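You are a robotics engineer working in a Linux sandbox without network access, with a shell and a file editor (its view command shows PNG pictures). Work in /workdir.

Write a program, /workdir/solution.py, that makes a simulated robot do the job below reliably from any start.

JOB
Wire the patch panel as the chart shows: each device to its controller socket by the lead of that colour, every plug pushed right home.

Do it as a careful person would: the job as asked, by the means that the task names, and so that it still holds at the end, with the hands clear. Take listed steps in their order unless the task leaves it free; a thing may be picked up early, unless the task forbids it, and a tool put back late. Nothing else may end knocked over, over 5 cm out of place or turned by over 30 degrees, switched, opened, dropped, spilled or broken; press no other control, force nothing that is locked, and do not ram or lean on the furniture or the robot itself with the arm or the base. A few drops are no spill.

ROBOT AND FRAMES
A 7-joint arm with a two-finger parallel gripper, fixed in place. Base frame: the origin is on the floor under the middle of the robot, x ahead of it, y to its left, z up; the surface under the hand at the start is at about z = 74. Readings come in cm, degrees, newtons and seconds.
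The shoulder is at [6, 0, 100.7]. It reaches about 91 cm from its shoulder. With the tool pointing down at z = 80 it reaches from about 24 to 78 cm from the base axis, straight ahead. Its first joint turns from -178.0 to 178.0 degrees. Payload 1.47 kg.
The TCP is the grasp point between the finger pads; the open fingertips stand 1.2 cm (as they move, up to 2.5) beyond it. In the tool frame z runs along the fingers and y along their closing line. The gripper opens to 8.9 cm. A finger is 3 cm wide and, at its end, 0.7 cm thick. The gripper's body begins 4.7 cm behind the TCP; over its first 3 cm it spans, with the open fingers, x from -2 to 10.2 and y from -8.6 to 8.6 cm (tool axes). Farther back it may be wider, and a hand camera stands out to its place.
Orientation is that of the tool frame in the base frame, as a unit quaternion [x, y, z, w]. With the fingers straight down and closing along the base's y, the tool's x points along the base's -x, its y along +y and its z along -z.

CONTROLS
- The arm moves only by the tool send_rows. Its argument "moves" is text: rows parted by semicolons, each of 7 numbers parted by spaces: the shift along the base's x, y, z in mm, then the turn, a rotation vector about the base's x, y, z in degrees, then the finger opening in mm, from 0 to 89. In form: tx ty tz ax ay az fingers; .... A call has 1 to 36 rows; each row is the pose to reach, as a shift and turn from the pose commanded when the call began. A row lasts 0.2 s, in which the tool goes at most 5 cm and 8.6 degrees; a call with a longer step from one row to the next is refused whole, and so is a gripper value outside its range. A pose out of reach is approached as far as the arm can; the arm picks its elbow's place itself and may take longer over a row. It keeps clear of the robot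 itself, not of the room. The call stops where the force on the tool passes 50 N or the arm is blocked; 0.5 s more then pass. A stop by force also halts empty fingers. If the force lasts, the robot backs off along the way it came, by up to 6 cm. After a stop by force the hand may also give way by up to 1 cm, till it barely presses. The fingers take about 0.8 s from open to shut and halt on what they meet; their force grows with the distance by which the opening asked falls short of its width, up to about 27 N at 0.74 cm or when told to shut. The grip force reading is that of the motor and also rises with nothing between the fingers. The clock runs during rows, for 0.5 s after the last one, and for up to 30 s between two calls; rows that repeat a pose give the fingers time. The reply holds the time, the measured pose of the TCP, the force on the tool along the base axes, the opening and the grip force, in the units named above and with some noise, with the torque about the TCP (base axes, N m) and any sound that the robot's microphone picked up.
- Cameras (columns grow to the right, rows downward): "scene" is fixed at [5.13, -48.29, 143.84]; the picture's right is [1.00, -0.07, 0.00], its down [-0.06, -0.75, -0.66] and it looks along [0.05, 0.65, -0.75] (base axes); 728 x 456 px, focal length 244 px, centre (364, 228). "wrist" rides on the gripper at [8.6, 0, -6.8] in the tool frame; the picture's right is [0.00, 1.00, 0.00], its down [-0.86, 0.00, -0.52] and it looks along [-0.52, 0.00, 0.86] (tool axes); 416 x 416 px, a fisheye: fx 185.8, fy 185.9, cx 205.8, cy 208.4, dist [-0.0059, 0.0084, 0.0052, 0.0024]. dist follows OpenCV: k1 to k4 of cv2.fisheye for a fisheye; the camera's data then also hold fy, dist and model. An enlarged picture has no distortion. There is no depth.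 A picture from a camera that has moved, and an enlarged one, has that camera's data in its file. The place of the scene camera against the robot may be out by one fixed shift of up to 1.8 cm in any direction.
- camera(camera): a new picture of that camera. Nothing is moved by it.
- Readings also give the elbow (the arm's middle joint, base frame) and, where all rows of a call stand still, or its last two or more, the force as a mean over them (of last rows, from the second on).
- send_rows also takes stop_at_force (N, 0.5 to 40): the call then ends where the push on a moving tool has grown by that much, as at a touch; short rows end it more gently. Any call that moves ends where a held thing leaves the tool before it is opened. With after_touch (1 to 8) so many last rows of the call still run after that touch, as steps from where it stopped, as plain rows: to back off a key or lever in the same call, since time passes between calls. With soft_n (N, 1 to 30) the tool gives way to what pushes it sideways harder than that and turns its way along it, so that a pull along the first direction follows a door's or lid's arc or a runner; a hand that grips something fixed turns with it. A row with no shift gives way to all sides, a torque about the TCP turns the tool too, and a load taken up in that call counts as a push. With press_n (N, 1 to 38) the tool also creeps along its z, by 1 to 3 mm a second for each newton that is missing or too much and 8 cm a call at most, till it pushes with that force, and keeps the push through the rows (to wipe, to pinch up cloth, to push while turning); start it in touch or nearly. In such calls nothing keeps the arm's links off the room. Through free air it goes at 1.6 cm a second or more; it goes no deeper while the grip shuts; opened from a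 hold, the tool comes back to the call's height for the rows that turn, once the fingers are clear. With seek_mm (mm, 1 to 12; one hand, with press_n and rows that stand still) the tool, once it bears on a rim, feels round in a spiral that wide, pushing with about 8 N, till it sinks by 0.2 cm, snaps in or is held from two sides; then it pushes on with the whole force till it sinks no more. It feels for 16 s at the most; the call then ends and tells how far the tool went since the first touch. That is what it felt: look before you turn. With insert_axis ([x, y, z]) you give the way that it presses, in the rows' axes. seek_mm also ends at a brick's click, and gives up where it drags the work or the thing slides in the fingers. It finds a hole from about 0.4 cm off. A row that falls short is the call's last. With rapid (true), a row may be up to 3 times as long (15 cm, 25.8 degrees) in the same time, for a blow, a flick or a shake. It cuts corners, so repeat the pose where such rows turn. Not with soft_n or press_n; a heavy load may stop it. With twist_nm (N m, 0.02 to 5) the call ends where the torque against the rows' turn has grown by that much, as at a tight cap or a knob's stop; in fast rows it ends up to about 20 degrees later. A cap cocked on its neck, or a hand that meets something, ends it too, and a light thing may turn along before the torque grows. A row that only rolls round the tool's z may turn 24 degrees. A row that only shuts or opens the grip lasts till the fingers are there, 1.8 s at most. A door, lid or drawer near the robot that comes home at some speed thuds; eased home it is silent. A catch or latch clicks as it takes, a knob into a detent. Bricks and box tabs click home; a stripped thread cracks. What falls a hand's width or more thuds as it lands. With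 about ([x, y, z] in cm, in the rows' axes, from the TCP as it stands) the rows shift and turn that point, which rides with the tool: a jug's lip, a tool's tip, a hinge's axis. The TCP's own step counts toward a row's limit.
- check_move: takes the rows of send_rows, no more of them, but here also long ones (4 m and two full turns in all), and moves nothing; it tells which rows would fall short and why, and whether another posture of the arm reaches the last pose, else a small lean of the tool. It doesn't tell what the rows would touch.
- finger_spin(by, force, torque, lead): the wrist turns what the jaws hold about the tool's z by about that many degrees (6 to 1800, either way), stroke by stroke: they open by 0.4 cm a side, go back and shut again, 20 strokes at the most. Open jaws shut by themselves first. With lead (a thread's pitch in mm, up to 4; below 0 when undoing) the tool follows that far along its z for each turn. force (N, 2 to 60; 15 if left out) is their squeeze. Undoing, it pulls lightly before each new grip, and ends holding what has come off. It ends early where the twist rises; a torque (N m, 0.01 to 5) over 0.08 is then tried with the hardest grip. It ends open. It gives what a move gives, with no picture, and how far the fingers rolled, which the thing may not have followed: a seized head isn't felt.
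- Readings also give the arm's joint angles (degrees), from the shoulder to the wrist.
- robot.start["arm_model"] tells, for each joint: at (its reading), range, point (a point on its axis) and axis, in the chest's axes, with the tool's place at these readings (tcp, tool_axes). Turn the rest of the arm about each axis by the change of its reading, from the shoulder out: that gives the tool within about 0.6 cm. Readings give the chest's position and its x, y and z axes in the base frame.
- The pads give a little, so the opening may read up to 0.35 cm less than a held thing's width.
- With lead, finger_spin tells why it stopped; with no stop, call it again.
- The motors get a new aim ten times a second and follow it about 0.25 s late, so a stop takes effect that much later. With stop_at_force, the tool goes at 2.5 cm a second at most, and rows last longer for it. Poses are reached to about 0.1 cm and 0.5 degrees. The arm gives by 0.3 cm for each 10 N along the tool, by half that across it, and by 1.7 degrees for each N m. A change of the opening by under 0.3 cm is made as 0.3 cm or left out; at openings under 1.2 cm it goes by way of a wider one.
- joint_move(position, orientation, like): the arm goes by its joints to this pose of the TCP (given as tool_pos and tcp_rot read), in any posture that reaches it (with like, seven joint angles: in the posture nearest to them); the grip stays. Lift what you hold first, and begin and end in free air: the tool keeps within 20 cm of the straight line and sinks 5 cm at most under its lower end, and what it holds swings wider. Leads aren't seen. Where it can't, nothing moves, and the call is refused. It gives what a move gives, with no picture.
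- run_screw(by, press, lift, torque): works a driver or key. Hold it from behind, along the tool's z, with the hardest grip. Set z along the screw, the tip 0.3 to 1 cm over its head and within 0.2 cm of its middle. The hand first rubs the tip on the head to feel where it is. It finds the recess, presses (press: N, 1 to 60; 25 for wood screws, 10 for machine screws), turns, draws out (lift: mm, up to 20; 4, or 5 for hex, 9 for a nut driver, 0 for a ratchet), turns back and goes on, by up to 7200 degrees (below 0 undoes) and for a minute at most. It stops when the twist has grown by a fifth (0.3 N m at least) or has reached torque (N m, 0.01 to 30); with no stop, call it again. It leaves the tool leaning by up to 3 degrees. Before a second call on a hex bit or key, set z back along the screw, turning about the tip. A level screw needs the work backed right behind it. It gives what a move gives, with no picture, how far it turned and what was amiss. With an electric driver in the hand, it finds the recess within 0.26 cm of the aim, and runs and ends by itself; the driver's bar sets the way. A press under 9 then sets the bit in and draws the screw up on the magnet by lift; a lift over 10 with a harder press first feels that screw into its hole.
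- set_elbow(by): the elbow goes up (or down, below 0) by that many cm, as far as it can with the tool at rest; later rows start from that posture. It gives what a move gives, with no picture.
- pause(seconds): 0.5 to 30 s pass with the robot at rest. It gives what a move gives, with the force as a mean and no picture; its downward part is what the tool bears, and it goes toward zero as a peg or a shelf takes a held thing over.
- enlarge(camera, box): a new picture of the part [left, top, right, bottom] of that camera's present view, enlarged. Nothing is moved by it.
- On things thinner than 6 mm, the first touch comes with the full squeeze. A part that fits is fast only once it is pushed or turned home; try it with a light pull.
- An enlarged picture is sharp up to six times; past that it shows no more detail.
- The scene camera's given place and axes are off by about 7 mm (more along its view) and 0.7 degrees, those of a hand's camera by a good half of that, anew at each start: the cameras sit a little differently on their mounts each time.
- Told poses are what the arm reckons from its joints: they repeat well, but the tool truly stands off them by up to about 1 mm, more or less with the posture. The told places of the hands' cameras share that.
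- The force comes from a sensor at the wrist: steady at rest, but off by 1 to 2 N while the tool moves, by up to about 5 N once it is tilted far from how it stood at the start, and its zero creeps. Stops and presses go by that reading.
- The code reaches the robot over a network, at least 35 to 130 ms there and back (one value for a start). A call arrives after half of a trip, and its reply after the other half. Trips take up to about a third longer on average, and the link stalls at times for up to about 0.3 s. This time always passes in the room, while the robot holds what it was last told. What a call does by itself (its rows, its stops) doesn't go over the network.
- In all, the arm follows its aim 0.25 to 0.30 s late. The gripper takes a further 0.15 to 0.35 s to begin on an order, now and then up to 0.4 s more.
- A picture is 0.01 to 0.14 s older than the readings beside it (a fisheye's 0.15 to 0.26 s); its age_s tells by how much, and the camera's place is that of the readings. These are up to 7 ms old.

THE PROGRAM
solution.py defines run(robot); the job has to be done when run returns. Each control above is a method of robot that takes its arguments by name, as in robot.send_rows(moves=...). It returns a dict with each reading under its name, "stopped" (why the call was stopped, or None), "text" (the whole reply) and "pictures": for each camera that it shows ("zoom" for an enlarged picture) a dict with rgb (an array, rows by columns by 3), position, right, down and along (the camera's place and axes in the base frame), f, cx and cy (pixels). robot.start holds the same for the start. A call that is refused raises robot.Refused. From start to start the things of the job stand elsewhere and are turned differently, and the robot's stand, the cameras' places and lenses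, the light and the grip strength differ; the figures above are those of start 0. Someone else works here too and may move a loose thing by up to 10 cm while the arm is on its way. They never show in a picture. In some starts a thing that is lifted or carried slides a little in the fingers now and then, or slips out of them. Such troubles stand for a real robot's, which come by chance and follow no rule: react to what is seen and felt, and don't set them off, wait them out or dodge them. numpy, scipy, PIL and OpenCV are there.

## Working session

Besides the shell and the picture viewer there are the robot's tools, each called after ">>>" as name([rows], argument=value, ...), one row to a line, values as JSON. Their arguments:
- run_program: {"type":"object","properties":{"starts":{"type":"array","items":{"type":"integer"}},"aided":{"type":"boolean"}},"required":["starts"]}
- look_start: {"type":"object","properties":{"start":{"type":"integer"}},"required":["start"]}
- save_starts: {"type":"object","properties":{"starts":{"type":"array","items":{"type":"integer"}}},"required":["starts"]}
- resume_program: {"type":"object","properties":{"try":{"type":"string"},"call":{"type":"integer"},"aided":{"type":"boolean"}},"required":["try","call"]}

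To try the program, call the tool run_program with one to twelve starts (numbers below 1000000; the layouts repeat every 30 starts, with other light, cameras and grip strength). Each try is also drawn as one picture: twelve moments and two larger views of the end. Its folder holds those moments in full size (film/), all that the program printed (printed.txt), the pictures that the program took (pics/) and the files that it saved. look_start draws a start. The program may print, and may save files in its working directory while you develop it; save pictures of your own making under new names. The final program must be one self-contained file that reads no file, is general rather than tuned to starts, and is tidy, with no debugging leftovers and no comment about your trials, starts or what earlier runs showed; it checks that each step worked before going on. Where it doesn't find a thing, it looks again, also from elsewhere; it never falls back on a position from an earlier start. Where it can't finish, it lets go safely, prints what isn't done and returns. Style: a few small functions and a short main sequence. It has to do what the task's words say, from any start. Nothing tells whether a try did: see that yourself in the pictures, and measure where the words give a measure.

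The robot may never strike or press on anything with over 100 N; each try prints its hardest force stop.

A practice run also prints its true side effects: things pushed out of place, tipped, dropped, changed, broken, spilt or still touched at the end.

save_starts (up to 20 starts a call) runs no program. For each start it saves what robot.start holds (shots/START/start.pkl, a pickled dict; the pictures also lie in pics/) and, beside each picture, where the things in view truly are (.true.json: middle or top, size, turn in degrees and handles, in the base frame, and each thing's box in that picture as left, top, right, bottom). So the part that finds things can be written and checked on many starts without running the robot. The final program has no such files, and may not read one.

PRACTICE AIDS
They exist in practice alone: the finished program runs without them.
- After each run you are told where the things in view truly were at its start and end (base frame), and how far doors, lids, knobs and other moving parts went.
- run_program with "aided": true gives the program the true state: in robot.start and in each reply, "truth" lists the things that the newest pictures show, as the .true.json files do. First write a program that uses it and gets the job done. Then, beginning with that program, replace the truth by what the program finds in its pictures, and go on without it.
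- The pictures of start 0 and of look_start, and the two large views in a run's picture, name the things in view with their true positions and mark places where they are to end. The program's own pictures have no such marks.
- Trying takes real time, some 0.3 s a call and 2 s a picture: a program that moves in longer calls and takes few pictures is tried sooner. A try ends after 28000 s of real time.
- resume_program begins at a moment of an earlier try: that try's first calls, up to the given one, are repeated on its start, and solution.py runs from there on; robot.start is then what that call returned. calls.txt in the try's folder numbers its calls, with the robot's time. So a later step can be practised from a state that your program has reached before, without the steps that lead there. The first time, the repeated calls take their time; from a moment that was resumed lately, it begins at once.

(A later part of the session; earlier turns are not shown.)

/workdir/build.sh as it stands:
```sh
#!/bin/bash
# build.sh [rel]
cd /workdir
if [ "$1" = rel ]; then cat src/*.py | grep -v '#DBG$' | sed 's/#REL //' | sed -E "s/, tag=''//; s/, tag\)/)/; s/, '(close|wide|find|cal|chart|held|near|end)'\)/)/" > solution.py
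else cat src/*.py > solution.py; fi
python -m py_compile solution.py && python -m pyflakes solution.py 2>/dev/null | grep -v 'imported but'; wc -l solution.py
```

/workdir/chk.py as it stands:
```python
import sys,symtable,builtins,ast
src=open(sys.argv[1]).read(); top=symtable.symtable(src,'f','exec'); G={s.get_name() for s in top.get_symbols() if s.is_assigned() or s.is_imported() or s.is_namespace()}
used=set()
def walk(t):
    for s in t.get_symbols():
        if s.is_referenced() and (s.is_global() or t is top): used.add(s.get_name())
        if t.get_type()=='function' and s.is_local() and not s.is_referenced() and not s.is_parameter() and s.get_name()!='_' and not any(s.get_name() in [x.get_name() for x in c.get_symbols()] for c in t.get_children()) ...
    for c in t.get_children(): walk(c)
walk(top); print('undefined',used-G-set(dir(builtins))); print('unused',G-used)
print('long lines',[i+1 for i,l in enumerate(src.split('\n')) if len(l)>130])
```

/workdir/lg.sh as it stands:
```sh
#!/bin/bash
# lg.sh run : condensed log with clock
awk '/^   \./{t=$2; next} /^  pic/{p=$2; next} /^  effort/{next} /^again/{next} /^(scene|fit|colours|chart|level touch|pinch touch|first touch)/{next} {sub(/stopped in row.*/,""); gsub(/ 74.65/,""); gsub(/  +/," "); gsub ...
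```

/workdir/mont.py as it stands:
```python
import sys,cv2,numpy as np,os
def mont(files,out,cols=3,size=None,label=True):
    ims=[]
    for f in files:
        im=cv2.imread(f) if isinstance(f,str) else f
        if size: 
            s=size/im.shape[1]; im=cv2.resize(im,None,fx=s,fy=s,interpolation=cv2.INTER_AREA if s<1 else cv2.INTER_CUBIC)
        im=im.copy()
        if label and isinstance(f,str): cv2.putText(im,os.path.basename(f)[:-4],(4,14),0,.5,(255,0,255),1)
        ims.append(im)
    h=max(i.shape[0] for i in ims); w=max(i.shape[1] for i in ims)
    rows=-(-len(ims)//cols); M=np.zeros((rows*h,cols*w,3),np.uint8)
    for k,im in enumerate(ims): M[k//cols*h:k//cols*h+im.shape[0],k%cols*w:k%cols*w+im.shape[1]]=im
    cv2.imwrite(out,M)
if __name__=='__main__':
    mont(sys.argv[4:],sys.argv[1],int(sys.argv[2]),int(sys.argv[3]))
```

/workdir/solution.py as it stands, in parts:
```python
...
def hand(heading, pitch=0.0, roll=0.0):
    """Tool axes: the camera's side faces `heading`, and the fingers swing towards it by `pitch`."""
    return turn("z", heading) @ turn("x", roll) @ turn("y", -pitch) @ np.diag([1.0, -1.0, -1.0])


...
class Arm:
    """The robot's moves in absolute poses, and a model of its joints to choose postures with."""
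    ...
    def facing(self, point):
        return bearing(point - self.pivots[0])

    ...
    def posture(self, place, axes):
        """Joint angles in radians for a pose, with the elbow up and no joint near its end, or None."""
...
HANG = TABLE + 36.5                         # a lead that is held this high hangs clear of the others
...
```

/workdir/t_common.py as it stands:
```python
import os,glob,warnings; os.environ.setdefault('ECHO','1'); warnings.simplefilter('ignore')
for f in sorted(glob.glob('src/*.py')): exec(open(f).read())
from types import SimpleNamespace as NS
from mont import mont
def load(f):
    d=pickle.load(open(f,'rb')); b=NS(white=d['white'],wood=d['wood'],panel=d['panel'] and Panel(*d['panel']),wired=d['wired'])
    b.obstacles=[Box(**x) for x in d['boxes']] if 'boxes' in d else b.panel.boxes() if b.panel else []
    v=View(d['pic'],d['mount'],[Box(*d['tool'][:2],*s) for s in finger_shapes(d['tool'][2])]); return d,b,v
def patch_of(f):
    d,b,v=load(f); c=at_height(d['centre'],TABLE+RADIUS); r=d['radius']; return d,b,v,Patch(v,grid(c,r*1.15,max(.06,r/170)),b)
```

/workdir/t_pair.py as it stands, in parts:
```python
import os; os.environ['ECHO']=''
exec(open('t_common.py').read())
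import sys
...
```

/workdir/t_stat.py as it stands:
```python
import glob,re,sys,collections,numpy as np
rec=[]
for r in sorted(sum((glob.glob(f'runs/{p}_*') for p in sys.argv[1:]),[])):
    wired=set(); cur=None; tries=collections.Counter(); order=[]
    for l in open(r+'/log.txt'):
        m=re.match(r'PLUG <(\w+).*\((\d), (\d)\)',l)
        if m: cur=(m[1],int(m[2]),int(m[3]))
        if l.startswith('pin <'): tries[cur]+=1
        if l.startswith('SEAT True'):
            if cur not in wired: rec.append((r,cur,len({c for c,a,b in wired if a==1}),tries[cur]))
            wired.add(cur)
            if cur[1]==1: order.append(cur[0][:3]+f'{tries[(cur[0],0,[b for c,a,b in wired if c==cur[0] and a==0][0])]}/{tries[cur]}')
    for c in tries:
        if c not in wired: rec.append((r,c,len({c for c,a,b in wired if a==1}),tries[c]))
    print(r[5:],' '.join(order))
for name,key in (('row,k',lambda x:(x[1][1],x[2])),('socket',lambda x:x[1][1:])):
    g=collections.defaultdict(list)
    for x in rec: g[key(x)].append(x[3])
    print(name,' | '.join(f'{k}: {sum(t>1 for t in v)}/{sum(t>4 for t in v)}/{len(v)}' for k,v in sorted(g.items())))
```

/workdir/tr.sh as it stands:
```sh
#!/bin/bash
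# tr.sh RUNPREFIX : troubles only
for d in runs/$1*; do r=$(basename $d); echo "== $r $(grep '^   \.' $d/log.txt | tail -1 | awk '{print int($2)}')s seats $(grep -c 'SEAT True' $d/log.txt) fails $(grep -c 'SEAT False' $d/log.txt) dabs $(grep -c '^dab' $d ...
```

View /workdir/v/m.jpg

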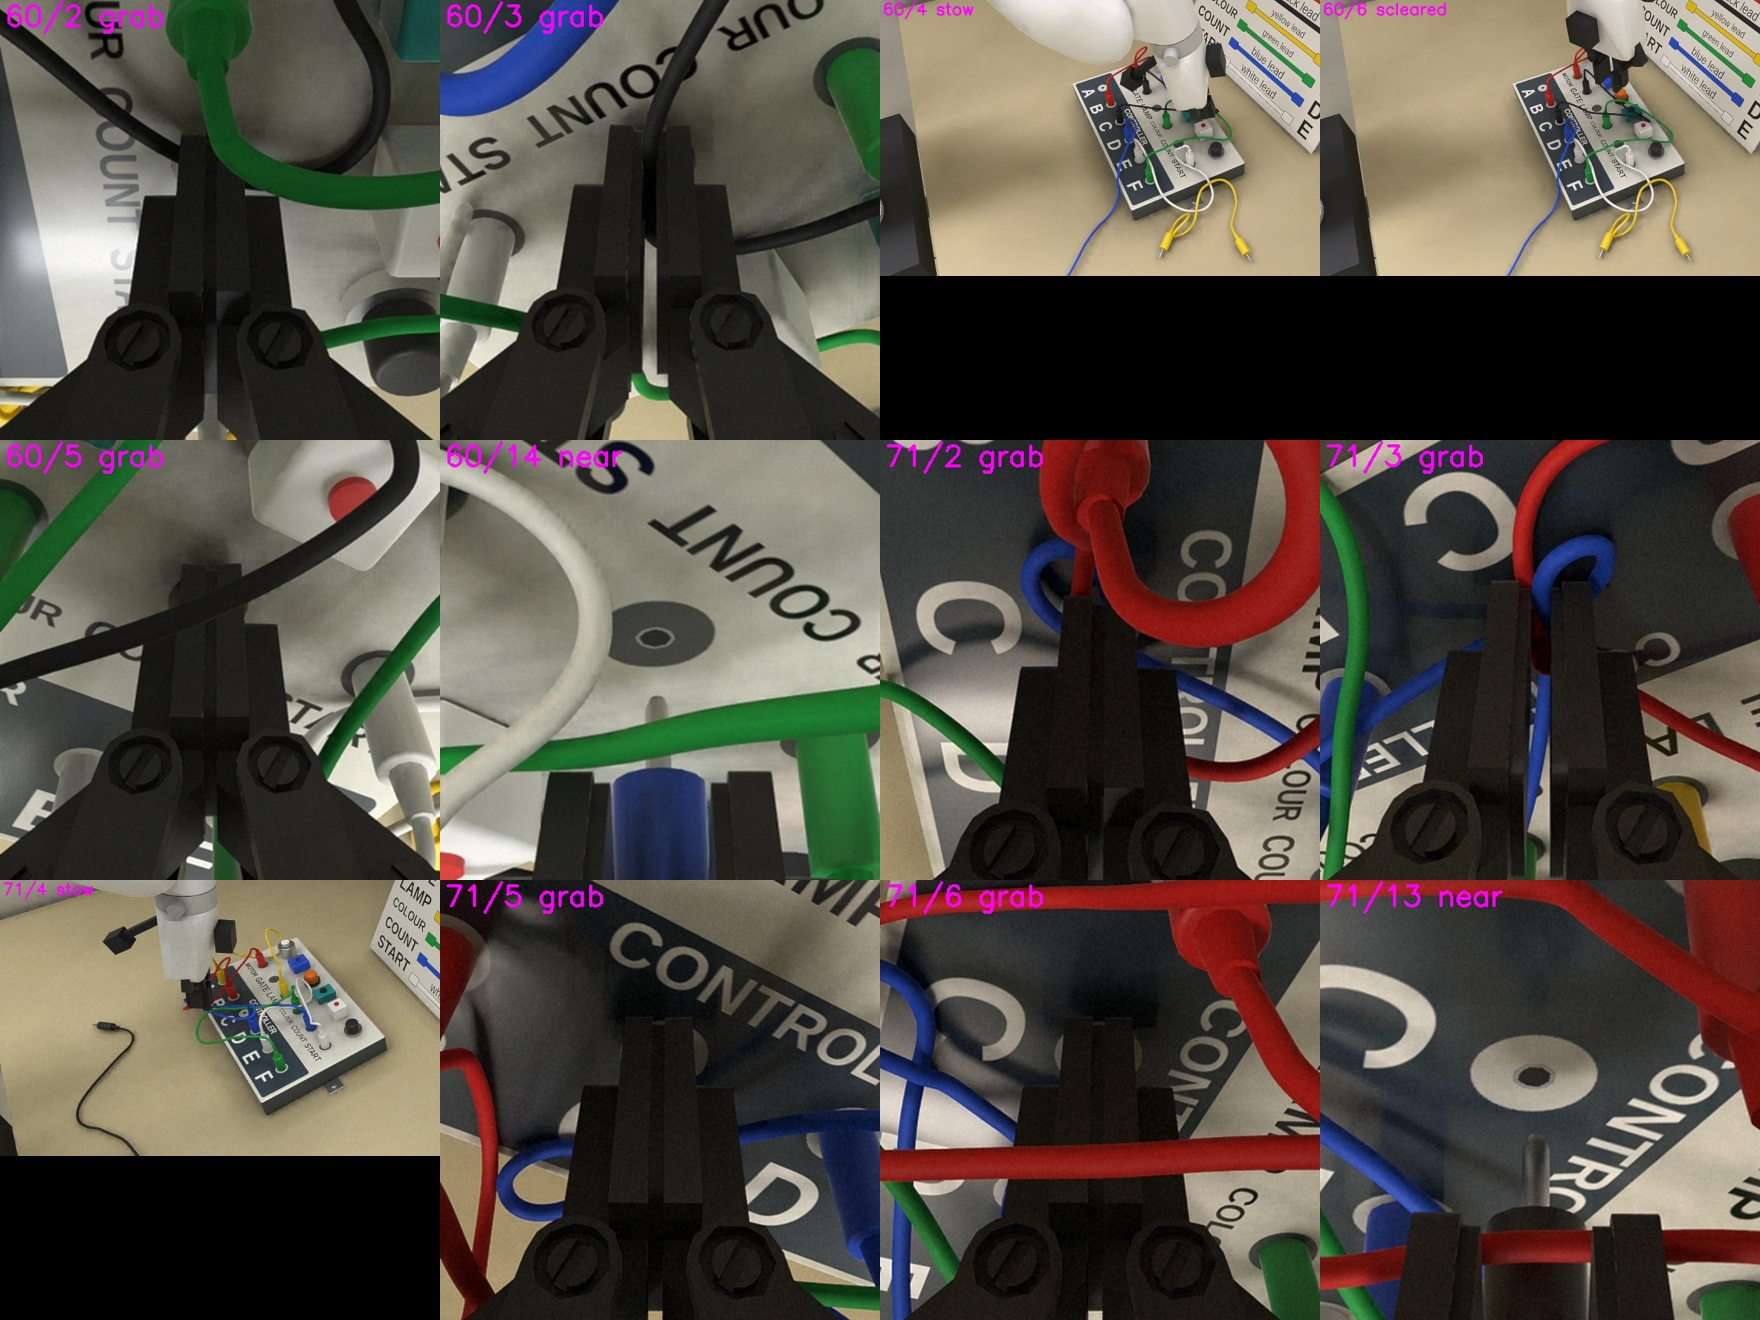

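```bash
cd /workdir && ./build.sh && rm -rf ckpt/src_029 && cp -r src ckpt/src_029 && python chk.py solution.py | tail -3; python - <<'E'
exec(open('t_common.py').read().replace("'1'","''"))
st=pickle.load(open('runs/026_start60/start.pkl','rb'))
arm=Arm(NS(start=st),[])
for x in (31,36,41):
    print(x,[(y,sum(arm.posture(np.array([x,y,HANG+6]),hand(arm.facing(np.array([x,y,0]))+h)) is not None for h in (-120,0,120))) for y in (-50,-40,-25,-10,10,25,40,50)])
E
```

```text
1500 solution.py
undefined set()
unused {'run', 'time'}
long lines [123, 147, 652, 758, 813, 1406, 1493, 1494]
31 [(-50, 3), (-40, 3), (-25, 3), (-10, 3), (10, 3), (25, 3), (40, 3), (50, 3)]
36 [(-50, 0), (-40, 3), (-25, 3), (-10, 3), (10, 3), (25, 3), (40, 3), (50, 0)]
41 [(-50, 0), (-40, 3), (-25, 3), (-10, 3), (10, 3), (25, 3), (40, 3), (50, 0)]
```

>>> run_program(starts=[74,75,76,77,79,80,81,82,83,84,85,86])

```text
start 74: the program ran to its end; ended at 1333 s after 682 calls; force stops 0; side effects: none; picture: runs/029_start74/film.png
truly, at the start (base frame, cm): patch lead middle [61.1, 50.7, 74.4]; plug middle [50.1, 55.6, 74.6], turned -103.0 degrees; plug middle [49.8, 51.3, 74.7], turned -105.0 degrees; patch lead middle [56.6, 48.0, 74.2]; plug middle [45.1, 46.1, 74.6], turned -68.0 degrees; plug middle [46.5, 42.2, 74.6], turned -71.0 degrees; patch lead middle [74.3, 36.4, 74.2]; plug middle [62.7, 37.8, 74.6], turned -87.0 degrees; plug middle [63.0, 33.7, 74.6], turned -87.0 degrees; patch lead middle [68.6, -18.1, 74.2]; plug middle [57.4, -14.8, 74.6], turned -96.0 degrees; plug middle [57.0, -18.8, 74.6], turned -96.0 degrees; patch lead middle [54.0, -15.6, 74.2]; plug middle [42.8, -19.0, 74.6], turned -63.0 degrees; plug middle [44.5, -22.5, 74.6],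 turned -64.0 degrees; patch lead middle [52.8, -30.5, 74.2]
truly, at the end (base frame, cm): patch lead middle [59.2, 3.6, 80.5]; plug middle [58.8, 7.6, 78.5], turned 101.0 degrees; plug middle [51.8, -2.0, 78.5], turned -27.0 degrees; patch lead middle [57.7, 22.4, 79.9]; plug middle [58.8, 22.0, 78.5], turned 92.0 degrees; plug middle [51.8, 17.2, 78.5], turned -32.0 degrees; patch lead middle [59.6, 5.4, 84.1]; plug middle [58.8, -2.0, 78.5], turned -170.0 degrees; plug middle [51.8, 2.8, 78.5], turned -36.0 degrees; patch lead middle [58.1, 22.2, 81.0]; plug middle [58.8, 12.4, 78.5], turned -67.0 degrees; plug middle [51.8, 22.0, 78.5], turned -161.0 degrees; patch lead middle [56.4, 10.3, 81.5]; plug middle [58.8, 2.8, 78.5], turned -79.0 degrees; plug middle [51.8, 7.6, 78.5], turned -161.0 degrees; patch lead middle [51.3, 10.6, 81.4]
Every lead is plugged in as the chart shows.

start 75: the program ran to its end; ended at 3185 s after 1635 calls; force stops 0; side effects: none; picture: runs/029_start75/film.png
truly, at the start (base frame, cm): patch lead middle [52.1, 44.9, 74.2]; plug middle [41.6, 48.5, 74.6], turned -110.0 degrees; plug middle [40.2, 44.9, 74.6], turned -110.0 degrees; patch lead middle [61.4, 40.4, 74.2]; plug middle [49.8, 41.2, 74.6], turned -84.0 degrees; plug middle [50.2, 37.2, 74.6], turned -84.0 degrees; patch lead middle [48.9, 37.0, 74.9]; plug middle [41.9, 23.5, 74.6], turned 155.0 degrees; plug middle [42.2, 50.9, 74.8], turned 30.0 degrees; patch lead middle [65.1, -19.8, 74.2]; plug middle [54.5, -14.8, 74.6], turned -106.0 degrees; plug middle [53.5, -18.6, 74.6], turned -106.0 degrees; patch lead middle [57.4, -20.9, 74.5]; plug middle [45.7, -23.1, 74.6], turned -58.0 degrees; plug middle [47.8, -26.5, 74.6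], turned -58.0 degrees; patch lead middle [74.8, -38.7, 74.2]
truly, at the end (base frame, cm): patch lead middle [57.2, 2.3, 80.7]; plug middle [58.8, 2.6, 78.5], turned -139.0 degrees; plug middle [51.8, -7.0, 78.5], turned -12.0 degrees; patch lead middle [52.7, 14.3, 81.1]; plug middle [58.8, 17.0, 78.5], turned 74.0 degrees; plug middle [51.8, 12.2, 78.5], turned -32.0 degrees; patch lead middle [55.6, 1.4, 80.2]; plug middle [51.8, -2.2, 78.5], turned 140.0 degrees; plug middle [58.8, -7.0, 78.5], turned -28.0 degrees; patch lead middle [57.2, 10.3, 80.4]; plug middle [51.8, 17.0, 78.5], turned -145.0 degrees; plug middle [58.8, 7.4, 78.5], turned 111.0 degrees; patch lead middle [60.5, 4.9, 80.6]; plug middle [58.8, -2.2, 78.6], turned -67.0 degrees; plug middle [51.8, 2.6, 78.5], turned 177.0 degrees; patch lead middle [56.6, 4.9, 80.8]
Every lead is plugged in as the chart shows.

start 76: the program ran to its end; ended at 1414 s after 710 calls; force stops 0; side effects: none; picture: runs/029_start76/film.png
truly, at the start (base frame, cm): patch lead middle [50.0, 31.2, 74.8]; plug middle [40.1, 25.4, 74.6], turned -52.0 degrees; plug middle [42.6, 22.2, 74.6], turned -52.0 degrees; patch lead middle [60.0, 29.9, 74.2]; plug middle [48.8, 33.0, 74.6], turned -95.0 degrees; plug middle [48.4, 29.1, 74.6], turned -96.0 degrees; patch lead middle [48.9, 13.7, 74.2]; plug middle [38.1, 11.0, 74.6], turned -77.0 degrees; plug middle [39.0, 7.1, 74.6], turned -77.0 degrees; patch lead middle [56.4, -27.8, 74.2]; plug middle [44.8, -27.7, 74.6], turned -81.0 degrees; plug middle [45.4, -31.6, 74.6], turned -81.0 degrees; patch lead middle [50.9, -38.0, 74.2]; plug middle [39.4, -36.2, 74.6], turned -89.0 degrees; plug middle [39.5, -40.2, 74.6], turned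 -89.0 degrees; patch lead middle [53.9, -46.2, 74.2]
truly, at the end (base frame, cm): patch lead middle [59.7, -11.8, 82.2]; plug middle [58.8, -7.4, 78.5], turned 68.0 degrees; plug middle [51.8, -17.0, 78.5], turned -35.0 degrees; patch lead middle [55.0, 8.4, 79.8]; plug middle [58.8, 7.0, 78.5], turned 76.0 degrees; plug middle [51.8, 2.2, 78.5], turned -32.0 degrees; patch lead middle [58.6, -9.2, 80.9]; plug middle [58.8, -17.0, 78.5], turned -133.0 degrees; plug middle [51.8, -12.2, 78.5], turned -6.0 degrees; patch lead middle [51.2, -0.5, 80.2]; plug middle [58.8, -2.6, 78.5], turned -81.0 degrees; plug middle [51.8, 7.0, 78.5], turned -165.0 degrees; patch lead middle [57.1, -13.4, 79.7]; plug middle [51.8, -7.4, 78.5], turned -157.0 degrees; plug middle [58.8, -12.2, 78.5], turned 96.0 degrees; patch lead middle [58.0, -6.4, 82.6]
Every lead is plugged in as the chart shows.

start 77: the program ran to its end; ended at 1544 s after 816 calls; force stops 0; side effects: none; picture: runs/029_start77/film.png
truly, at the start (base frame, cm): patch lead middle [47.2, 35.2, 74.2]; plug middle [38.5, 32.6, 74.6], turned -99.0 degrees; plug middle [37.9, 28.7, 74.6], turned -99.0 degrees; patch lead middle [60.7, 28.6, 74.4]; plug middle [51.4, 35.6, 74.7], turned -116.0 degrees; plug middle [49.5, 32.0, 74.7], turned -117.0 degrees; patch lead middle [55.7, 32.2, 74.2]; plug middle [45.5, 26.5, 74.6], turned -51.0 degrees; plug middle [48.1, 23.3, 74.6], turned -51.0 degrees; patch lead middle [63.6, -19.2, 74.2]; plug middle [51.7, -20.3, 74.6], turned -66.0 degrees; plug middle [53.3, -24.0, 74.6], turned -67.0 degrees; patch lead middle [53.4, -31.8, 74.4]; plug middle [44.3, -24.3, 74.6], turned -119.0 degrees; plug middle [42.4, -27.8, 74.6], turned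 -119.0 degrees; patch lead middle [48.0, -36.2, 74.2]
truly, at the end (base frame, cm): patch lead middle [61.6, -7.7, 80.6]; plug middle [58.8, -2.4, 78.5], turned -140.0 degrees; plug middle [51.8, -12.0, 78.5], turned -10.0 degrees; patch lead middle [55.9, 3.5, 82.4]; plug middle [51.8, 7.2, 78.5], turned -17.0 degrees; plug middle [58.8, 12.0, 78.5], turned -118.0 degrees; patch lead middle [59.7, -4.4, 82.6]; plug middle [58.8, -12.0, 78.5], turned -172.0 degrees; plug middle [51.8, -7.2, 78.5], turned -22.0 degrees; patch lead middle [52.4, 4.5, 80.7]; plug middle [58.8, 2.4, 78.5], turned -67.0 degrees; plug middle [51.8, 12.0, 78.5], turned -165.0 degrees; patch lead middle [56.3, -8.8, 79.8]; plug middle [51.8, -2.4, 78.5], turned -158.0 degrees; plug middle [58.8, -7.2, 78.5], turned 110.0 degrees; patch lead middle [58.3, -0.3, 80.1]
Every lead is plugged in as the chart shows.

start 79: the program ran to its end; ended at 3406 s after 1657 calls; force stops 0; side effects: none; picture: runs/029_start79/film.png
truly, at the start (base frame, cm): patch lead middle [49.5, 46.7, 74.2]; plug middle [37.8, 47.5, 74.6], turned -84.0 degrees; plug middle [38.3, 43.5, 74.6], turned -84.0 degrees; patch lead middle [51.3, 32.3, 74.2]; plug middle [39.8, 33.8, 74.6], turned -88.0 degrees; plug middle [39.9, 29.8, 74.6], turned -88.0 degrees; patch lead middle [45.9, 14.5, 75.8]; plug middle [42.1, 25.1, 74.6], turned -122.0 degrees; plug middle [40.0, 21.8, 74.6], turned -122.0 degrees; patch lead middle [58.3, -14.7, 74.2]; plug middle [49.1, -8.9, 74.6], turned -126.0 degrees; plug middle [46.7, -12.1, 74.6], turned -126.0 degrees; patch lead middle [69.7, -20.8, 74.2]; plug middle [58.3, -18.1, 74.6], turned -93.0 degrees; plug middle [58.1, -22.1, 74.6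], turned -93.0 degrees; patch lead middle [68.5, -30.3, 74.2]
truly, at the end (base frame, cm): patch lead middle [54.2, 3.5, 82.4]; plug middle [51.8, -2.0, 78.5], turned 108.0 degrees; plug middle [58.8, 7.6, 78.5], turned -115.0 degrees; patch lead middle [52.5, 18.7, 80.3]; plug middle [58.8, 22.0, 78.5], turned 82.0 degrees; plug middle [51.8, 17.2, 78.5], turned -37.0 degrees; patch lead middle [57.1, 5.2, 79.4]; plug middle [58.8, -2.0, 78.5], turned 160.0 degrees; plug middle [51.8, 2.8, 78.5], turned -67.0 degrees; patch lead middle [50.6, 14.1, 81.6]; plug middle [58.8, 12.4, 78.5], turned -55.0 degrees; plug middle [51.8, 22.0, 78.5], turned -144.0 degrees; patch lead middle [59.1, 2.3, 80.0]; plug middle [58.8, 2.8, 78.5], turned -24.0 degrees; plug middle [51.8, 7.6, 78.5], turned 2.0 degrees; patch lead middle [58.7, 10.0, 80.9]
Stopped: too many steps failed. Leads not wired: []

start 80: the program ran to its end; ended at 1656 s after 862 calls; force stops 0; side effects: none; picture: runs/029_start80/film.png
truly, at the start (base frame, cm): patch lead middle [58.7, 29.4, 74.7]; plug middle [49.1, 35.7, 74.6], turned -115.0 degrees; plug middle [47.4, 32.0, 74.6], turned -115.0 degrees; patch lead middle [68.9, 31.0, 74.2]; plug middle [57.2, 30.2, 74.6], turned -76.0 degrees; plug middle [58.2, 26.3, 74.6], turned -76.0 degrees; patch lead middle [66.9, 15.8, 74.2]; plug middle [56.6, 20.6, 74.6], turned -111.0 degrees; plug middle [55.2, 16.8, 74.6], turned -111.0 degrees; patch lead middle [61.5, -20.3, 77.3]; plug middle [51.9, -20.4, 74.6], turned -88.0 degrees; plug middle [52.1, -24.4, 74.6], turned -88.0 degrees; patch lead middle [55.3, -37.0, 74.4]; plug middle [47.4, -28.8, 74.6], turned -129.0 degrees; plug middle [44.9, -31.9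, 74.6], turned -129.0 degrees; patch lead middle [66.4, -34.1, 74.2]
truly, at the end (base frame, cm): patch lead middle [69.4, -11.3, 82.5]; plug middle [68.8, -7.4, 78.5], turned 78.0 degrees; plug middle [61.8, -17.0, 78.5], turned -23.0 degrees; patch lead middle [67.5, 7.4, 80.0]; plug middle [68.8, 7.0, 78.5], turned 83.0 degrees; plug middle [61.8, 2.2, 78.5], turned -35.0 degrees; patch lead middle [70.4, -10.1, 81.1]; plug middle [68.8, -17.0, 78.5], turned -171.0 degrees; plug middle [61.8, -12.2, 78.5], turned -20.0 degrees; patch lead middle [69.9, 3.5, 79.4]; plug middle [61.8, 7.1, 78.5], turned -152.0 degrees; plug middle [68.8, -2.6, 78.5], turned -25.0 degrees; patch lead middle [67.8, -12.6, 79.5]; plug middle [61.8, -7.4, 78.5], turned -148.0 degrees; plug middle [68.8, -12.2, 78.5], turned 95.0 degrees; patch lead middle [67.0, -6.8, 81.8]
Every lead is plugged in as the chart shows.

start 81: the program ran to its end; ended at 1352 s after 681 calls; force stops 0; side effects: none; picture: runs/029_start81/film.png
truly, at the start (base frame, cm): patch lead middle [75.1, 37.3, 74.2]; plug middle [63.4, 37.6, 74.6], turned -82.0 degrees; plug middle [64.0, 33.6, 74.6], turned -82.0 degrees; patch lead middle [61.9, 37.0, 74.3]; plug middle [51.2, 40.4, 74.6], turned -107.0 degrees; plug middle [50.0, 36.6, 74.6], turned -107.0 degrees; patch lead middle [57.2, 25.7, 74.2]; plug middle [47.5, 29.7, 74.6], turned -122.0 degrees; plug middle [45.3, 26.3, 74.6], turned -122.0 degrees; patch lead middle [74.5, -24.0, 74.2]; plug middle [65.6, -16.5, 74.6], turned -121.0 degrees; plug middle [63.6, -19.9, 74.6], turned -121.0 degrees; patch lead middle [75.4, -34.9, 74.2]; plug middle [66.4, -27.5, 74.6], turned -119.0 degrees; plug middle [64.4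, -31.0, 74.6], turned -120.0 degrees; patch lead middle [62.6, -22.3, 74.6]
truly, at the end (base frame, cm): patch lead middle [56.1, 1.0, 80.1]; plug middle [56.8, -7.0, 78.5], turned -18.0 degrees; plug middle [63.8, 2.6, 78.5], turned -77.0 degrees; patch lead middle [60.8, 18.4, 79.6]; plug middle [63.8, 17.0, 78.6], turned 120.0 degrees; plug middle [56.8, 12.2, 78.5], turned -24.0 degrees; patch lead middle [65.2, -1.8, 80.4]; plug middle [63.8, -7.0, 78.5], turned -28.0 degrees; plug middle [56.8, -2.2, 78.5], turned -16.0 degrees; patch lead middle [56.1, 9.1, 83.0]; plug middle [63.8, 7.4, 78.5], turned -105.0 degrees; plug middle [56.8, 17.0, 78.5], turned -161.0 degrees; patch lead middle [60.4, -3.9, 80.6]; plug middle [56.8, 2.6, 78.5], turned -143.0 degrees; plug middle [63.8, -2.2, 78.5], turned 103.0 degrees; patch lead middle [62.7, 4.0, 82.0]
Every lead is plugged in as the chart shows.

start 82: the program ran to its end; ended at 1453 s after 744 calls; force stops 0; side effects: none; picture: runs/029_start82/film.png
truly, at the start (base frame, cm): patch lead middle [50.9, 26.2, 74.2]; plug middle [39.8, 22.7, 74.6], turned -63.0 degrees; plug middle [41.7, 19.1, 74.6], turned -62.0 degrees; patch lead middle [63.0, 23.2, 74.4]; plug middle [51.6, 26.8, 74.7], turned -99.0 degrees; plug middle [51.6, 22.4, 74.7], turned -97.0 degrees; patch lead middle [55.7, 19.0, 74.2]; plug middle [45.2, 13.8, 74.6], turned -53.0 degrees; plug middle [47.7, 10.6, 74.6], turned -56.0 degrees; patch lead middle [71.7, -39.7, 74.2]; plug middle [62.7, -32.4, 74.6], turned -119.0 degrees; plug middle [60.7, -35.9, 74.6], turned -119.0 degrees; patch lead middle [58.0, -38.7, 74.3]; plug middle [47.3, -33.6, 74.6], turned -100.0 degrees; plug middle [46.6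, -37.5, 74.6], turned -100.0 degrees; patch lead middle [49.7, -42.1, 74.2]
truly, at the end (base frame, cm): patch lead middle [58.9, -16.0, 80.8]; plug middle [58.8, -12.4, 78.5], turned 84.0 degrees; plug middle [51.8, -22.0, 78.5], turned -22.0 degrees; patch lead middle [60.4, 2.3, 80.7]; plug middle [58.8, 2.0, 78.5], turned 139.0 degrees; plug middle [51.8, -2.8, 78.5], turned -24.0 degrees; patch lead middle [59.3, -14.3, 81.8]; plug middle [58.8, -22.0, 78.5], turned -169.0 degrees; plug middle [51.8, -17.2, 78.5], turned -18.0 degrees; patch lead middle [54.7, -5.7, 80.9]; plug middle [51.8, 2.0, 78.5], turned -146.0 degrees; plug middle [58.8, -7.6, 78.5], turned 113.0 degrees; patch lead middle [57.3, -18.3, 79.7]; plug middle [51.8, -12.4, 78.5], turned -158.0 degrees; plug middle [58.8, -17.2, 78.5], turned 108.0 degrees; patch lead middle [58.4, -10.0, 80.3]
Every lead is plugged in as the chart shows.

start 83: the program ran to its end; ended at 1401 s after 711 calls; force stops 0; side effects: none; picture: runs/029_start83/film.png
truly, at the start (base frame, cm): patch lead middle [47.4, 46.6, 74.2]; plug middle [36.4, 42.8, 74.6], turned -61.0 degrees; plug middle [38.3, 39.3, 74.6], turned -61.0 degrees; patch lead middle [52.2, 24.5, 74.2]; plug middle [40.6, 23.2, 74.6], turned -74.0 degrees; plug middle [41.7, 19.4, 74.6], turned -74.0 degrees; patch lead middle [49.5, 11.9, 78.6]; plug middle [39.9, 14.7, 74.6], turned -93.0 degrees; plug middle [39.7, 10.7, 74.6], turned -93.0 degrees; patch lead middle [71.6, -24.0, 74.2]; plug middle [59.9, -24.5, 74.6], turned -78.0 degrees; plug middle [60.8, -28.4, 74.6], turned -78.0 degrees; patch lead middle [52.0, -32.2, 74.2]; plug middle [40.5, -28.8, 74.6], turned -85.0 degrees; plug middle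 [40.8, -32.8, 74.6], turned -85.0 degrees; patch lead middle [59.2, -30.5, 74.3]
truly, at the end (base frame, cm): patch lead middle [57.6, -4.5, 79.7]; plug middle [58.8, -2.4, 78.5], turned 76.0 degrees; plug middle [51.8, -12.0, 78.5], turned -29.0 degrees; patch lead middle [56.8, 13.5, 79.6]; plug middle [58.8, 12.0, 78.5], turned 88.0 degrees; plug middle [51.8, 7.2, 78.5], turned -37.0 degrees; patch lead middle [57.8, -5.1, 79.8]; plug middle [58.8, -12.0, 78.5], turned -91.0 degrees; plug middle [51.8, -7.2, 78.5], turned -20.0 degrees; patch lead middle [54.5, 4.2, 80.3]; plug middle [51.8, 12.0, 78.5], turned -145.0 degrees; plug middle [58.8, 2.4, 78.5], turned 109.0 degrees; patch lead middle [53.6, -0.2, 80.6]; plug middle [51.8, -2.4, 78.5], turned -169.0 degrees; plug middle [58.8, -7.2, 78.5], turned 83.0 degrees; patch lead middle [57.6, -1.1, 83.3]
Every lead is plugged in as the chart shows.

start 84: the program ran to its end; ended at 1630 s after 852 calls; force stops 0; side effects: none; picture: runs/029_start84/film.png
truly, at the start (base frame, cm): patch lead middle [61.3, 40.3, 74.2]; plug middle [49.9, 42.7, 74.6], turned -92.0 degrees; plug middle [49.8, 38.7, 74.6], turned -92.0 degrees; patch lead middle [72.0, 34.8, 74.2]; plug middle [60.3, 34.5, 74.6], turned -79.0 degrees; plug middle [61.1, 30.6, 74.6], turned -79.0 degrees; patch lead middle [59.8, 22.2, 74.2]; plug middle [49.5, 27.8, 74.6], turned -108.0 degrees; plug middle [48.3, 24.0, 74.6], turned -108.0 degrees; patch lead middle [50.1, -25.6, 74.2]; plug middle [41.1, -18.7, 74.6], turned -113.0 degrees; plug middle [38.7, -22.1, 74.6], turned -116.0 degrees; patch lead middle [59.3, -26.8, 74.3]; plug middle [50.2, -19.4, 74.6], turned -119.0 degrees; plug middle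 [47.9, -23.8, 74.6], turned -115.0 degrees; patch lead middle [55.8, -35.8, 74.2]
truly, at the end (base frame, cm): patch lead middle [58.7, -5.8, 81.4]; plug middle [58.8, -2.4, 78.5], turned 97.0 degrees; plug middle [51.8, -12.0, 78.5], turned -21.0 degrees; patch lead middle [52.8, 8.5, 80.9]; plug middle [58.8, 12.0, 78.5], turned 72.0 degrees; plug middle [51.8, 7.2, 78.5], turned -33.0 degrees; patch lead middle [59.6, -4.4, 84.2]; plug middle [58.8, -12.0, 78.5], turned 172.0 degrees; plug middle [51.8, -7.2, 78.5], turned -31.0 degrees; patch lead middle [57.8, 5.1, 79.8]; plug middle [51.8, 12.0, 78.5], turned -156.0 degrees; plug middle [58.8, 2.4, 78.5], turned 60.0 degrees; patch lead middle [52.2, -3.6, 79.9]; plug middle [51.8, -2.4, 78.5], turned -160.0 degrees; plug middle [58.8, -7.2, 78.5], turned 109.0 degrees; patch lead middle [59.9, 0.2, 81.1]
Every lead is plugged in as the chart shows.

start 85: the program ran to its end; ended at 1837 s after 941 calls; force stops 0; side effects: none; picture: runs/029_start85/film.png
truly, at the start (base frame, cm): patch lead middle [56.1, 36.7, 74.2]; plug middle [46.9, 43.8, 74.6], turned -118.0 degrees; plug middle [45.0, 40.3, 74.6], turned -118.0 degrees; patch lead middle [70.7, 31.8, 74.3]; plug middle [59.6, 34.7, 74.6], turned -101.0 degrees; plug middle [58.9, 30.8, 74.6], turned -101.0 degrees; patch lead middle [58.3, 24.7, 74.2]; plug middle [46.8, 26.9, 74.6], turned -91.0 degrees; plug middle [46.8, 22.9, 74.6], turned -91.0 degrees; patch lead middle [54.2, -22.4, 74.2]; plug middle [42.9, -19.4, 74.6], turned -95.0 degrees; plug middle [42.6, -23.4, 74.6], turned -95.0 degrees; patch lead middle [73.0, -34.4, 74.2]; plug middle [62.5, -29.3, 74.6], turned -106.0 degrees; plug middle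 [61.4, -33.2, 74.6], turned -106.0 degrees; patch lead middle [48.6, -39.3, 74.2]
truly, at the end (base frame, cm): patch lead middle [59.7, -7.1, 81.6]; plug middle [58.8, -2.4, 78.5], turned 101.0 degrees; plug middle [51.8, -12.0, 78.5], turned -21.0 degrees; patch lead middle [57.6, 4.0, 81.7]; plug middle [51.8, 7.2, 78.5], turned -4.0 degrees; plug middle [58.8, 12.0, 78.6], turned -96.0 degrees; patch lead middle [59.1, -4.7, 81.5]; plug middle [58.8, -12.0, 78.5], turned -179.0 degrees; plug middle [51.8, -7.2, 78.5], turned -33.0 degrees; patch lead middle [57.6, 6.7, 79.5]; plug middle [51.8, 12.0, 78.5], turned -124.0 degrees; plug middle [58.8, 2.5, 78.5], turned 99.0 degrees; patch lead middle [52.5, -3.1, 80.9]; plug middle [51.8, -2.4, 78.5], turned -144.0 degrees; plug middle [58.8, -7.2, 78.5], turned 111.0 degrees; patch lead middle [56.2, 10.4, 80.0]
Every lead is plugged in as the chart shows.

start 86: the program ran to its end; ended at 1305 s after 659 calls; force stops 0; side effects: none; picture: runs/029_start86/film.png
truly, at the start (base frame, cm): patch lead middle [50.0, 42.3, 74.2]; plug middle [39.3, 37.8, 74.6], turned -57.0 degrees; plug middle [41.4, 34.4, 74.6], turned -57.0 degrees; patch lead middle [73.8, 31.4, 74.2]; plug middle [63.8, 33.8, 74.6], turned -117.0 degrees; plug middle [62.0, 30.2, 74.6], turned -117.0 degrees; patch lead middle [51.4, 17.0, 76.9]; plug middle [41.8, 15.0, 74.6], turned -75.0 degrees; plug middle [42.8, 11.3, 74.6], turned -75.0 degrees; patch lead middle [47.6, -17.3, 74.2]; plug middle [38.9, -10.3, 74.6], turned -78.0 degrees; plug middle [39.7, -14.2, 74.6], turned -78.0 degrees; patch lead middle [48.9, -28.0, 74.2]; plug middle [37.7, -24.5, 74.6], turned -97.0 degrees; plug middle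 [37.2, -28.5, 74.6], turned -97.0 degrees; patch lead middle [63.2, -38.9, 74.2]
truly, at the end (base frame, cm): patch lead middle [58.1, -5.6, 81.5]; plug middle [58.8, -2.4, 78.5], turned 106.0 degrees; plug middle [51.8, -12.0, 78.5], turned -28.0 degrees; patch lead middle [59.0, 13.8, 79.6]; plug middle [58.8, 12.0, 78.5], turned -154.0 degrees; plug middle [51.8, 7.2, 78.5], turned -4.0 degrees; patch lead middle [56.4, -8.2, 81.7]; plug middle [58.8, -12.0, 78.5], turned 7.0 degrees; plug middle [51.8, -7.2, 78.5], turned 35.0 degrees; patch lead middle [61.3, 7.4, 80.1]; plug middle [51.8, 12.0, 78.5], turned -171.0 degrees; plug middle [58.8, 2.4, 78.5], turned -44.0 degrees; patch lead middle [59.9, -6.0, 79.7]; plug middle [51.8, -2.4, 78.5], turned -145.0 degrees; plug middle [58.8, -7.2, 78.5], turned 61.0 degrees; patch lead middle [59.7, 0.1, 81.3]
Every lead is plugged in as the chart shows.
```

```bash
cd /workdir; sed -i 's/|FELT\//|FELT|CLEAR|TOWED\//' tr.sh; ./tr.sh 029 | cut -c1-150; python t_mate.py 029 | grep -E 'side|front|relaid|cross'; python t_stat.py 029
```

```text
== 029_start74 1333s seats 12 fails 1 dabs 22 wipes 0 lays 6 Every lead is plugged in as the chart shows.
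<blue (0,3) 764 p63 REGRIP 0.97
== 029_start75 3184s seats 13 fails 18 dabs 44 wipes 13 lays 11 Every lead is plugged in as the chart shows.
<black (1,1) 662 p55 STUCK the black plug slipped in the fingers
<black (1,1) 841 p66 REGRIP 0.93
<black (1,1) 1084 p73 CLEAR 89.89 [0.05 0.04 0.66]
<black (1,1) 1107 p74 CLEAR 149.89 [ 0.02 -0.03 0.34]
<black (1,1) 1132 p75 CLEAR 29.89 [0. 0.12 0.58]
<black (1,1) 1143 p76 STUCK the black plug did not go home
<black (1,1) 1430 p88 CLEAR 89.89 [ 0.05 -0.01 0.29]
<black (1,1) 1441 p89 TOWED 0.27 [-2.9 -0.2 -0.8] [-1.4, -1.3, -1.3]
<black (1,1) 1446 p89 SNAG 0 [-0.08 -0.12 3. ]
<black (1,1) 1466 p89 CLEAR 149.89 [0.01 0.08 0.39]
<black (1,1) 1490 p91 CLEAR 29.89 [ 0.02 -0.04 0.38]
<black (1,1) 1501 p92 STUCK the black plug did not go home
<black (1,1) 1516 p94 UNPLUG (0, 2) [-0.12 0.01 0.07] 1.28
<black (1,1) 1591 p94 STUCK the black lead has to be begun again
<black (1,1) 1956 p119 STUCK the black plug slipped in the fingers
<green (1,3) 2601 p158 REGRIP 0.81
<green (1,3) 2798 p163 CLEAR 89.89 [ 0.02 -0.01 0.61]
<green (1,3) 2807 p164 TOWED 0.32 [-5.38 -0.13 -1.52] [-1.1, -0.3, -2.5]
<green (1,3) 2825 p164 CLEAR 149.89 [ 0.05 -0.03 0.57]
<green (1,3) 2850 p166 CLEAR 29.89 [-0.03 0.03 0.38]
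<green (1,3) 2861 p167 TOWED 0.23 [-2.64 -0.03 -0.78] [-1.6, 1.2, -1.3]
<green (1,3) 2865 p167 SNAG 0 [-0.03 -0.08 -1. ]
<green (1,3) 2868 p167 SNAG 0 [-0.26 -0.06 -0.52]
<green (1,3) 2872 p167 SNAG 2.5 [-2.2 -1.1 5.42]
<green (1,3) 2881 p167 STUCK the green plug did not go home
== 029_start76 1414s seats 12 fails 2 dabs 22 wipes 1 lays 6 Every lead is plugged in as the chart shows.
<black (1,1) 953 p70 REGRIP 0.95
== 029_start77 1543s seats 12 fails 1 dabs 50 wipes 1 lays 7 Every lead is plugged in as the chart shows.
== 029_start79 3406s seats 14 fails 15 dabs 34 wipes 13 lays 16 Stopped: too many steps failed. Leads not wired: []
<blue (1,4) 669 p55 STUCK the blue plug slipped in the fingers
<blue (1,4) 985 p73 STUCK the blue plug slipped in the fingers
<blue (1,4) 1169 p84 STUCK the blue plug slipped in the fingers
<blue (1,4) 1225 p86 UNPLUG (0, 3) [ 0.04 -0.09 0.05] 1.27
<blue (1,4) 1298 p86 STUCK the blue lead has to be begun again
<green (1,3) 2199 p153 REGRIP 0.9
<green (1,3) 2294 p157 STUCK the green plug slipped in the fingers
<green (1,3) 2448 p167 STUCK the green plug slipped in the fingers
<green (1,3) 2764 p179 CLEAR 89.92 [0.06 0.01 0.27]
<green (1,3) 2773 p180 TOWED 0.43 [-6.05 0.19 -1.72] [-4.7, 0.7, -0.4]
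<green (1,3) 2792 p180 CLEAR 149.92 [ 0.08 -0.02 0.44]
<green (1,3) 2817 p182 CLEAR 29.92 [ 0.07 -0.05 0.34]
<green (1,3) 2823 p183 TOWED 0.24 [-8.27 0.08 -2.29] [-3.2, 0.8, -0.4]
<green (1,3) 2830 p183 STUCK the green plug did not go home
<green (1,3) 2846 p186 UNPLUG (0, 5) [-0.02 -0.02 0.03] 1.27
<green (1,3) 2921 p186 STUCK the green lead has to be begun again
== 029_start80 1655s seats 12 fails 5 dabs 38 wipes 4 lays 6 Every lead is plugged in as the chart shows.
<red (1,0) 1402 p100 REGRIP 0.85
== 029_start81 1351s seats 12 fails 1 dabs 13 wipes 1 lays 6 Every lead is plugged in as the chart shows.
== 029_start82 1452s seats 12 fails 0 dabs 40 wipes 0 lays 7 Every lead is plugged in as the chart shows.
== 029_start83 1401s seats 12 fails 1 dabs 21 wipes 1 lays 7 Every lead is plugged in as the chart shows.
== 029_start84 1629s seats 12 fails 4 dabs 48 wipes 3 lays 6 Every lead is plugged in as the chart shows.
<yellow (1,2) 609 p42 REGRIP 0.94
== 029_start85 1837s seats 12 fails 6 dabs 23 wipes 6 lays 7 Every lead is plugged in as the chart shows.
<black (1,1) 546 p42 STUCK the black plug slipped in the fingers
<black (1,1) 676 p49 STUCK the black plug slipped in the fingers
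== 029_start86 1304s seats 12 fails 0 dabs 17 wipes 0 lays 6 Every lead is plugged in as the chart shows.
(False, 'front') 12 [ 9. 10. 10. 12. 13. 15.] 0
(False, 'relaid') 1 [12. 12. 12. 12. 12. 12.] 0
(False, 'same side') 62 [ 0.  8.  9. 10. 11. 15.] 1
029_start74 gre1/1 yel1/1 red1/1 blu1/1 whi1/1 bla1/1
029_start75 whi1/1 blu1/1 bla2/14 yel1/2 gre1/5 red1/1
029_start76 blu1/1 whi1/1 yel1/1 bla2/1 gre1/1 red1/1
029_start77 blu1/1 bla1/1 yel1/1 red1/1 gre1/2 whi1/1
029_start79 whi1/1 red1/1 blu2/10 bla1/1 yel1/1 gre2/11
029_start80 blu1/1 yel1/2 whi1/1 bla1/1 gre1/1 red1/4
029_start81 whi1/1 blu1/1 red1/2 gre1/1 bla1/1 yel1/1
029_start82 blu1/1 bla1/1 yel1/1 red1/1 gre1/1 whi1/1
029_start83 red1/1 whi1/1 yel1/1 gre1/1 blu1/1 bla2/1
029_start84 blu1/1 yel1/4 bla1/1 gre1/1 whi1/1 red1/1
029_start85 yel1/2 bla1/7 blu1/1 whi1/1 red1/2 gre1/1
029_start86 blu1/1 yel1/1 whi1/1 bla1/1 gre1/1 red1/1
row,k (0, 0): 0/0/12 | (0, 1): 0/0/12 | (0, 2): 0/0/12 | (0, 3): 1/0/12 | (0, 4): 0/0/12 | (0, 5): 1/0/12 | (1, 0): 1/0/12 | (1, 1): 3/1/12 | (1, 2): 3/2/12 | (1, 3): 1/0/12 | (1, 4): 3/1/12 | (1, 5): 2/1/12
socket (0, 0): 0/0/12 | (0, 1): 0/0/12 | (0, 2): 2/0/12 | (0, 3): 0/0/12 | (0, 4): 0/0/12 | (0, 5): 0/0/12 | (1, 0): 3/0/12 | (1, 1): 2/2/12 | (1, 2): 4/0/12 | (1, 3): 3/2/12 | (1, 4): 1/1/12 | (1, 5): 0/0/12
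```

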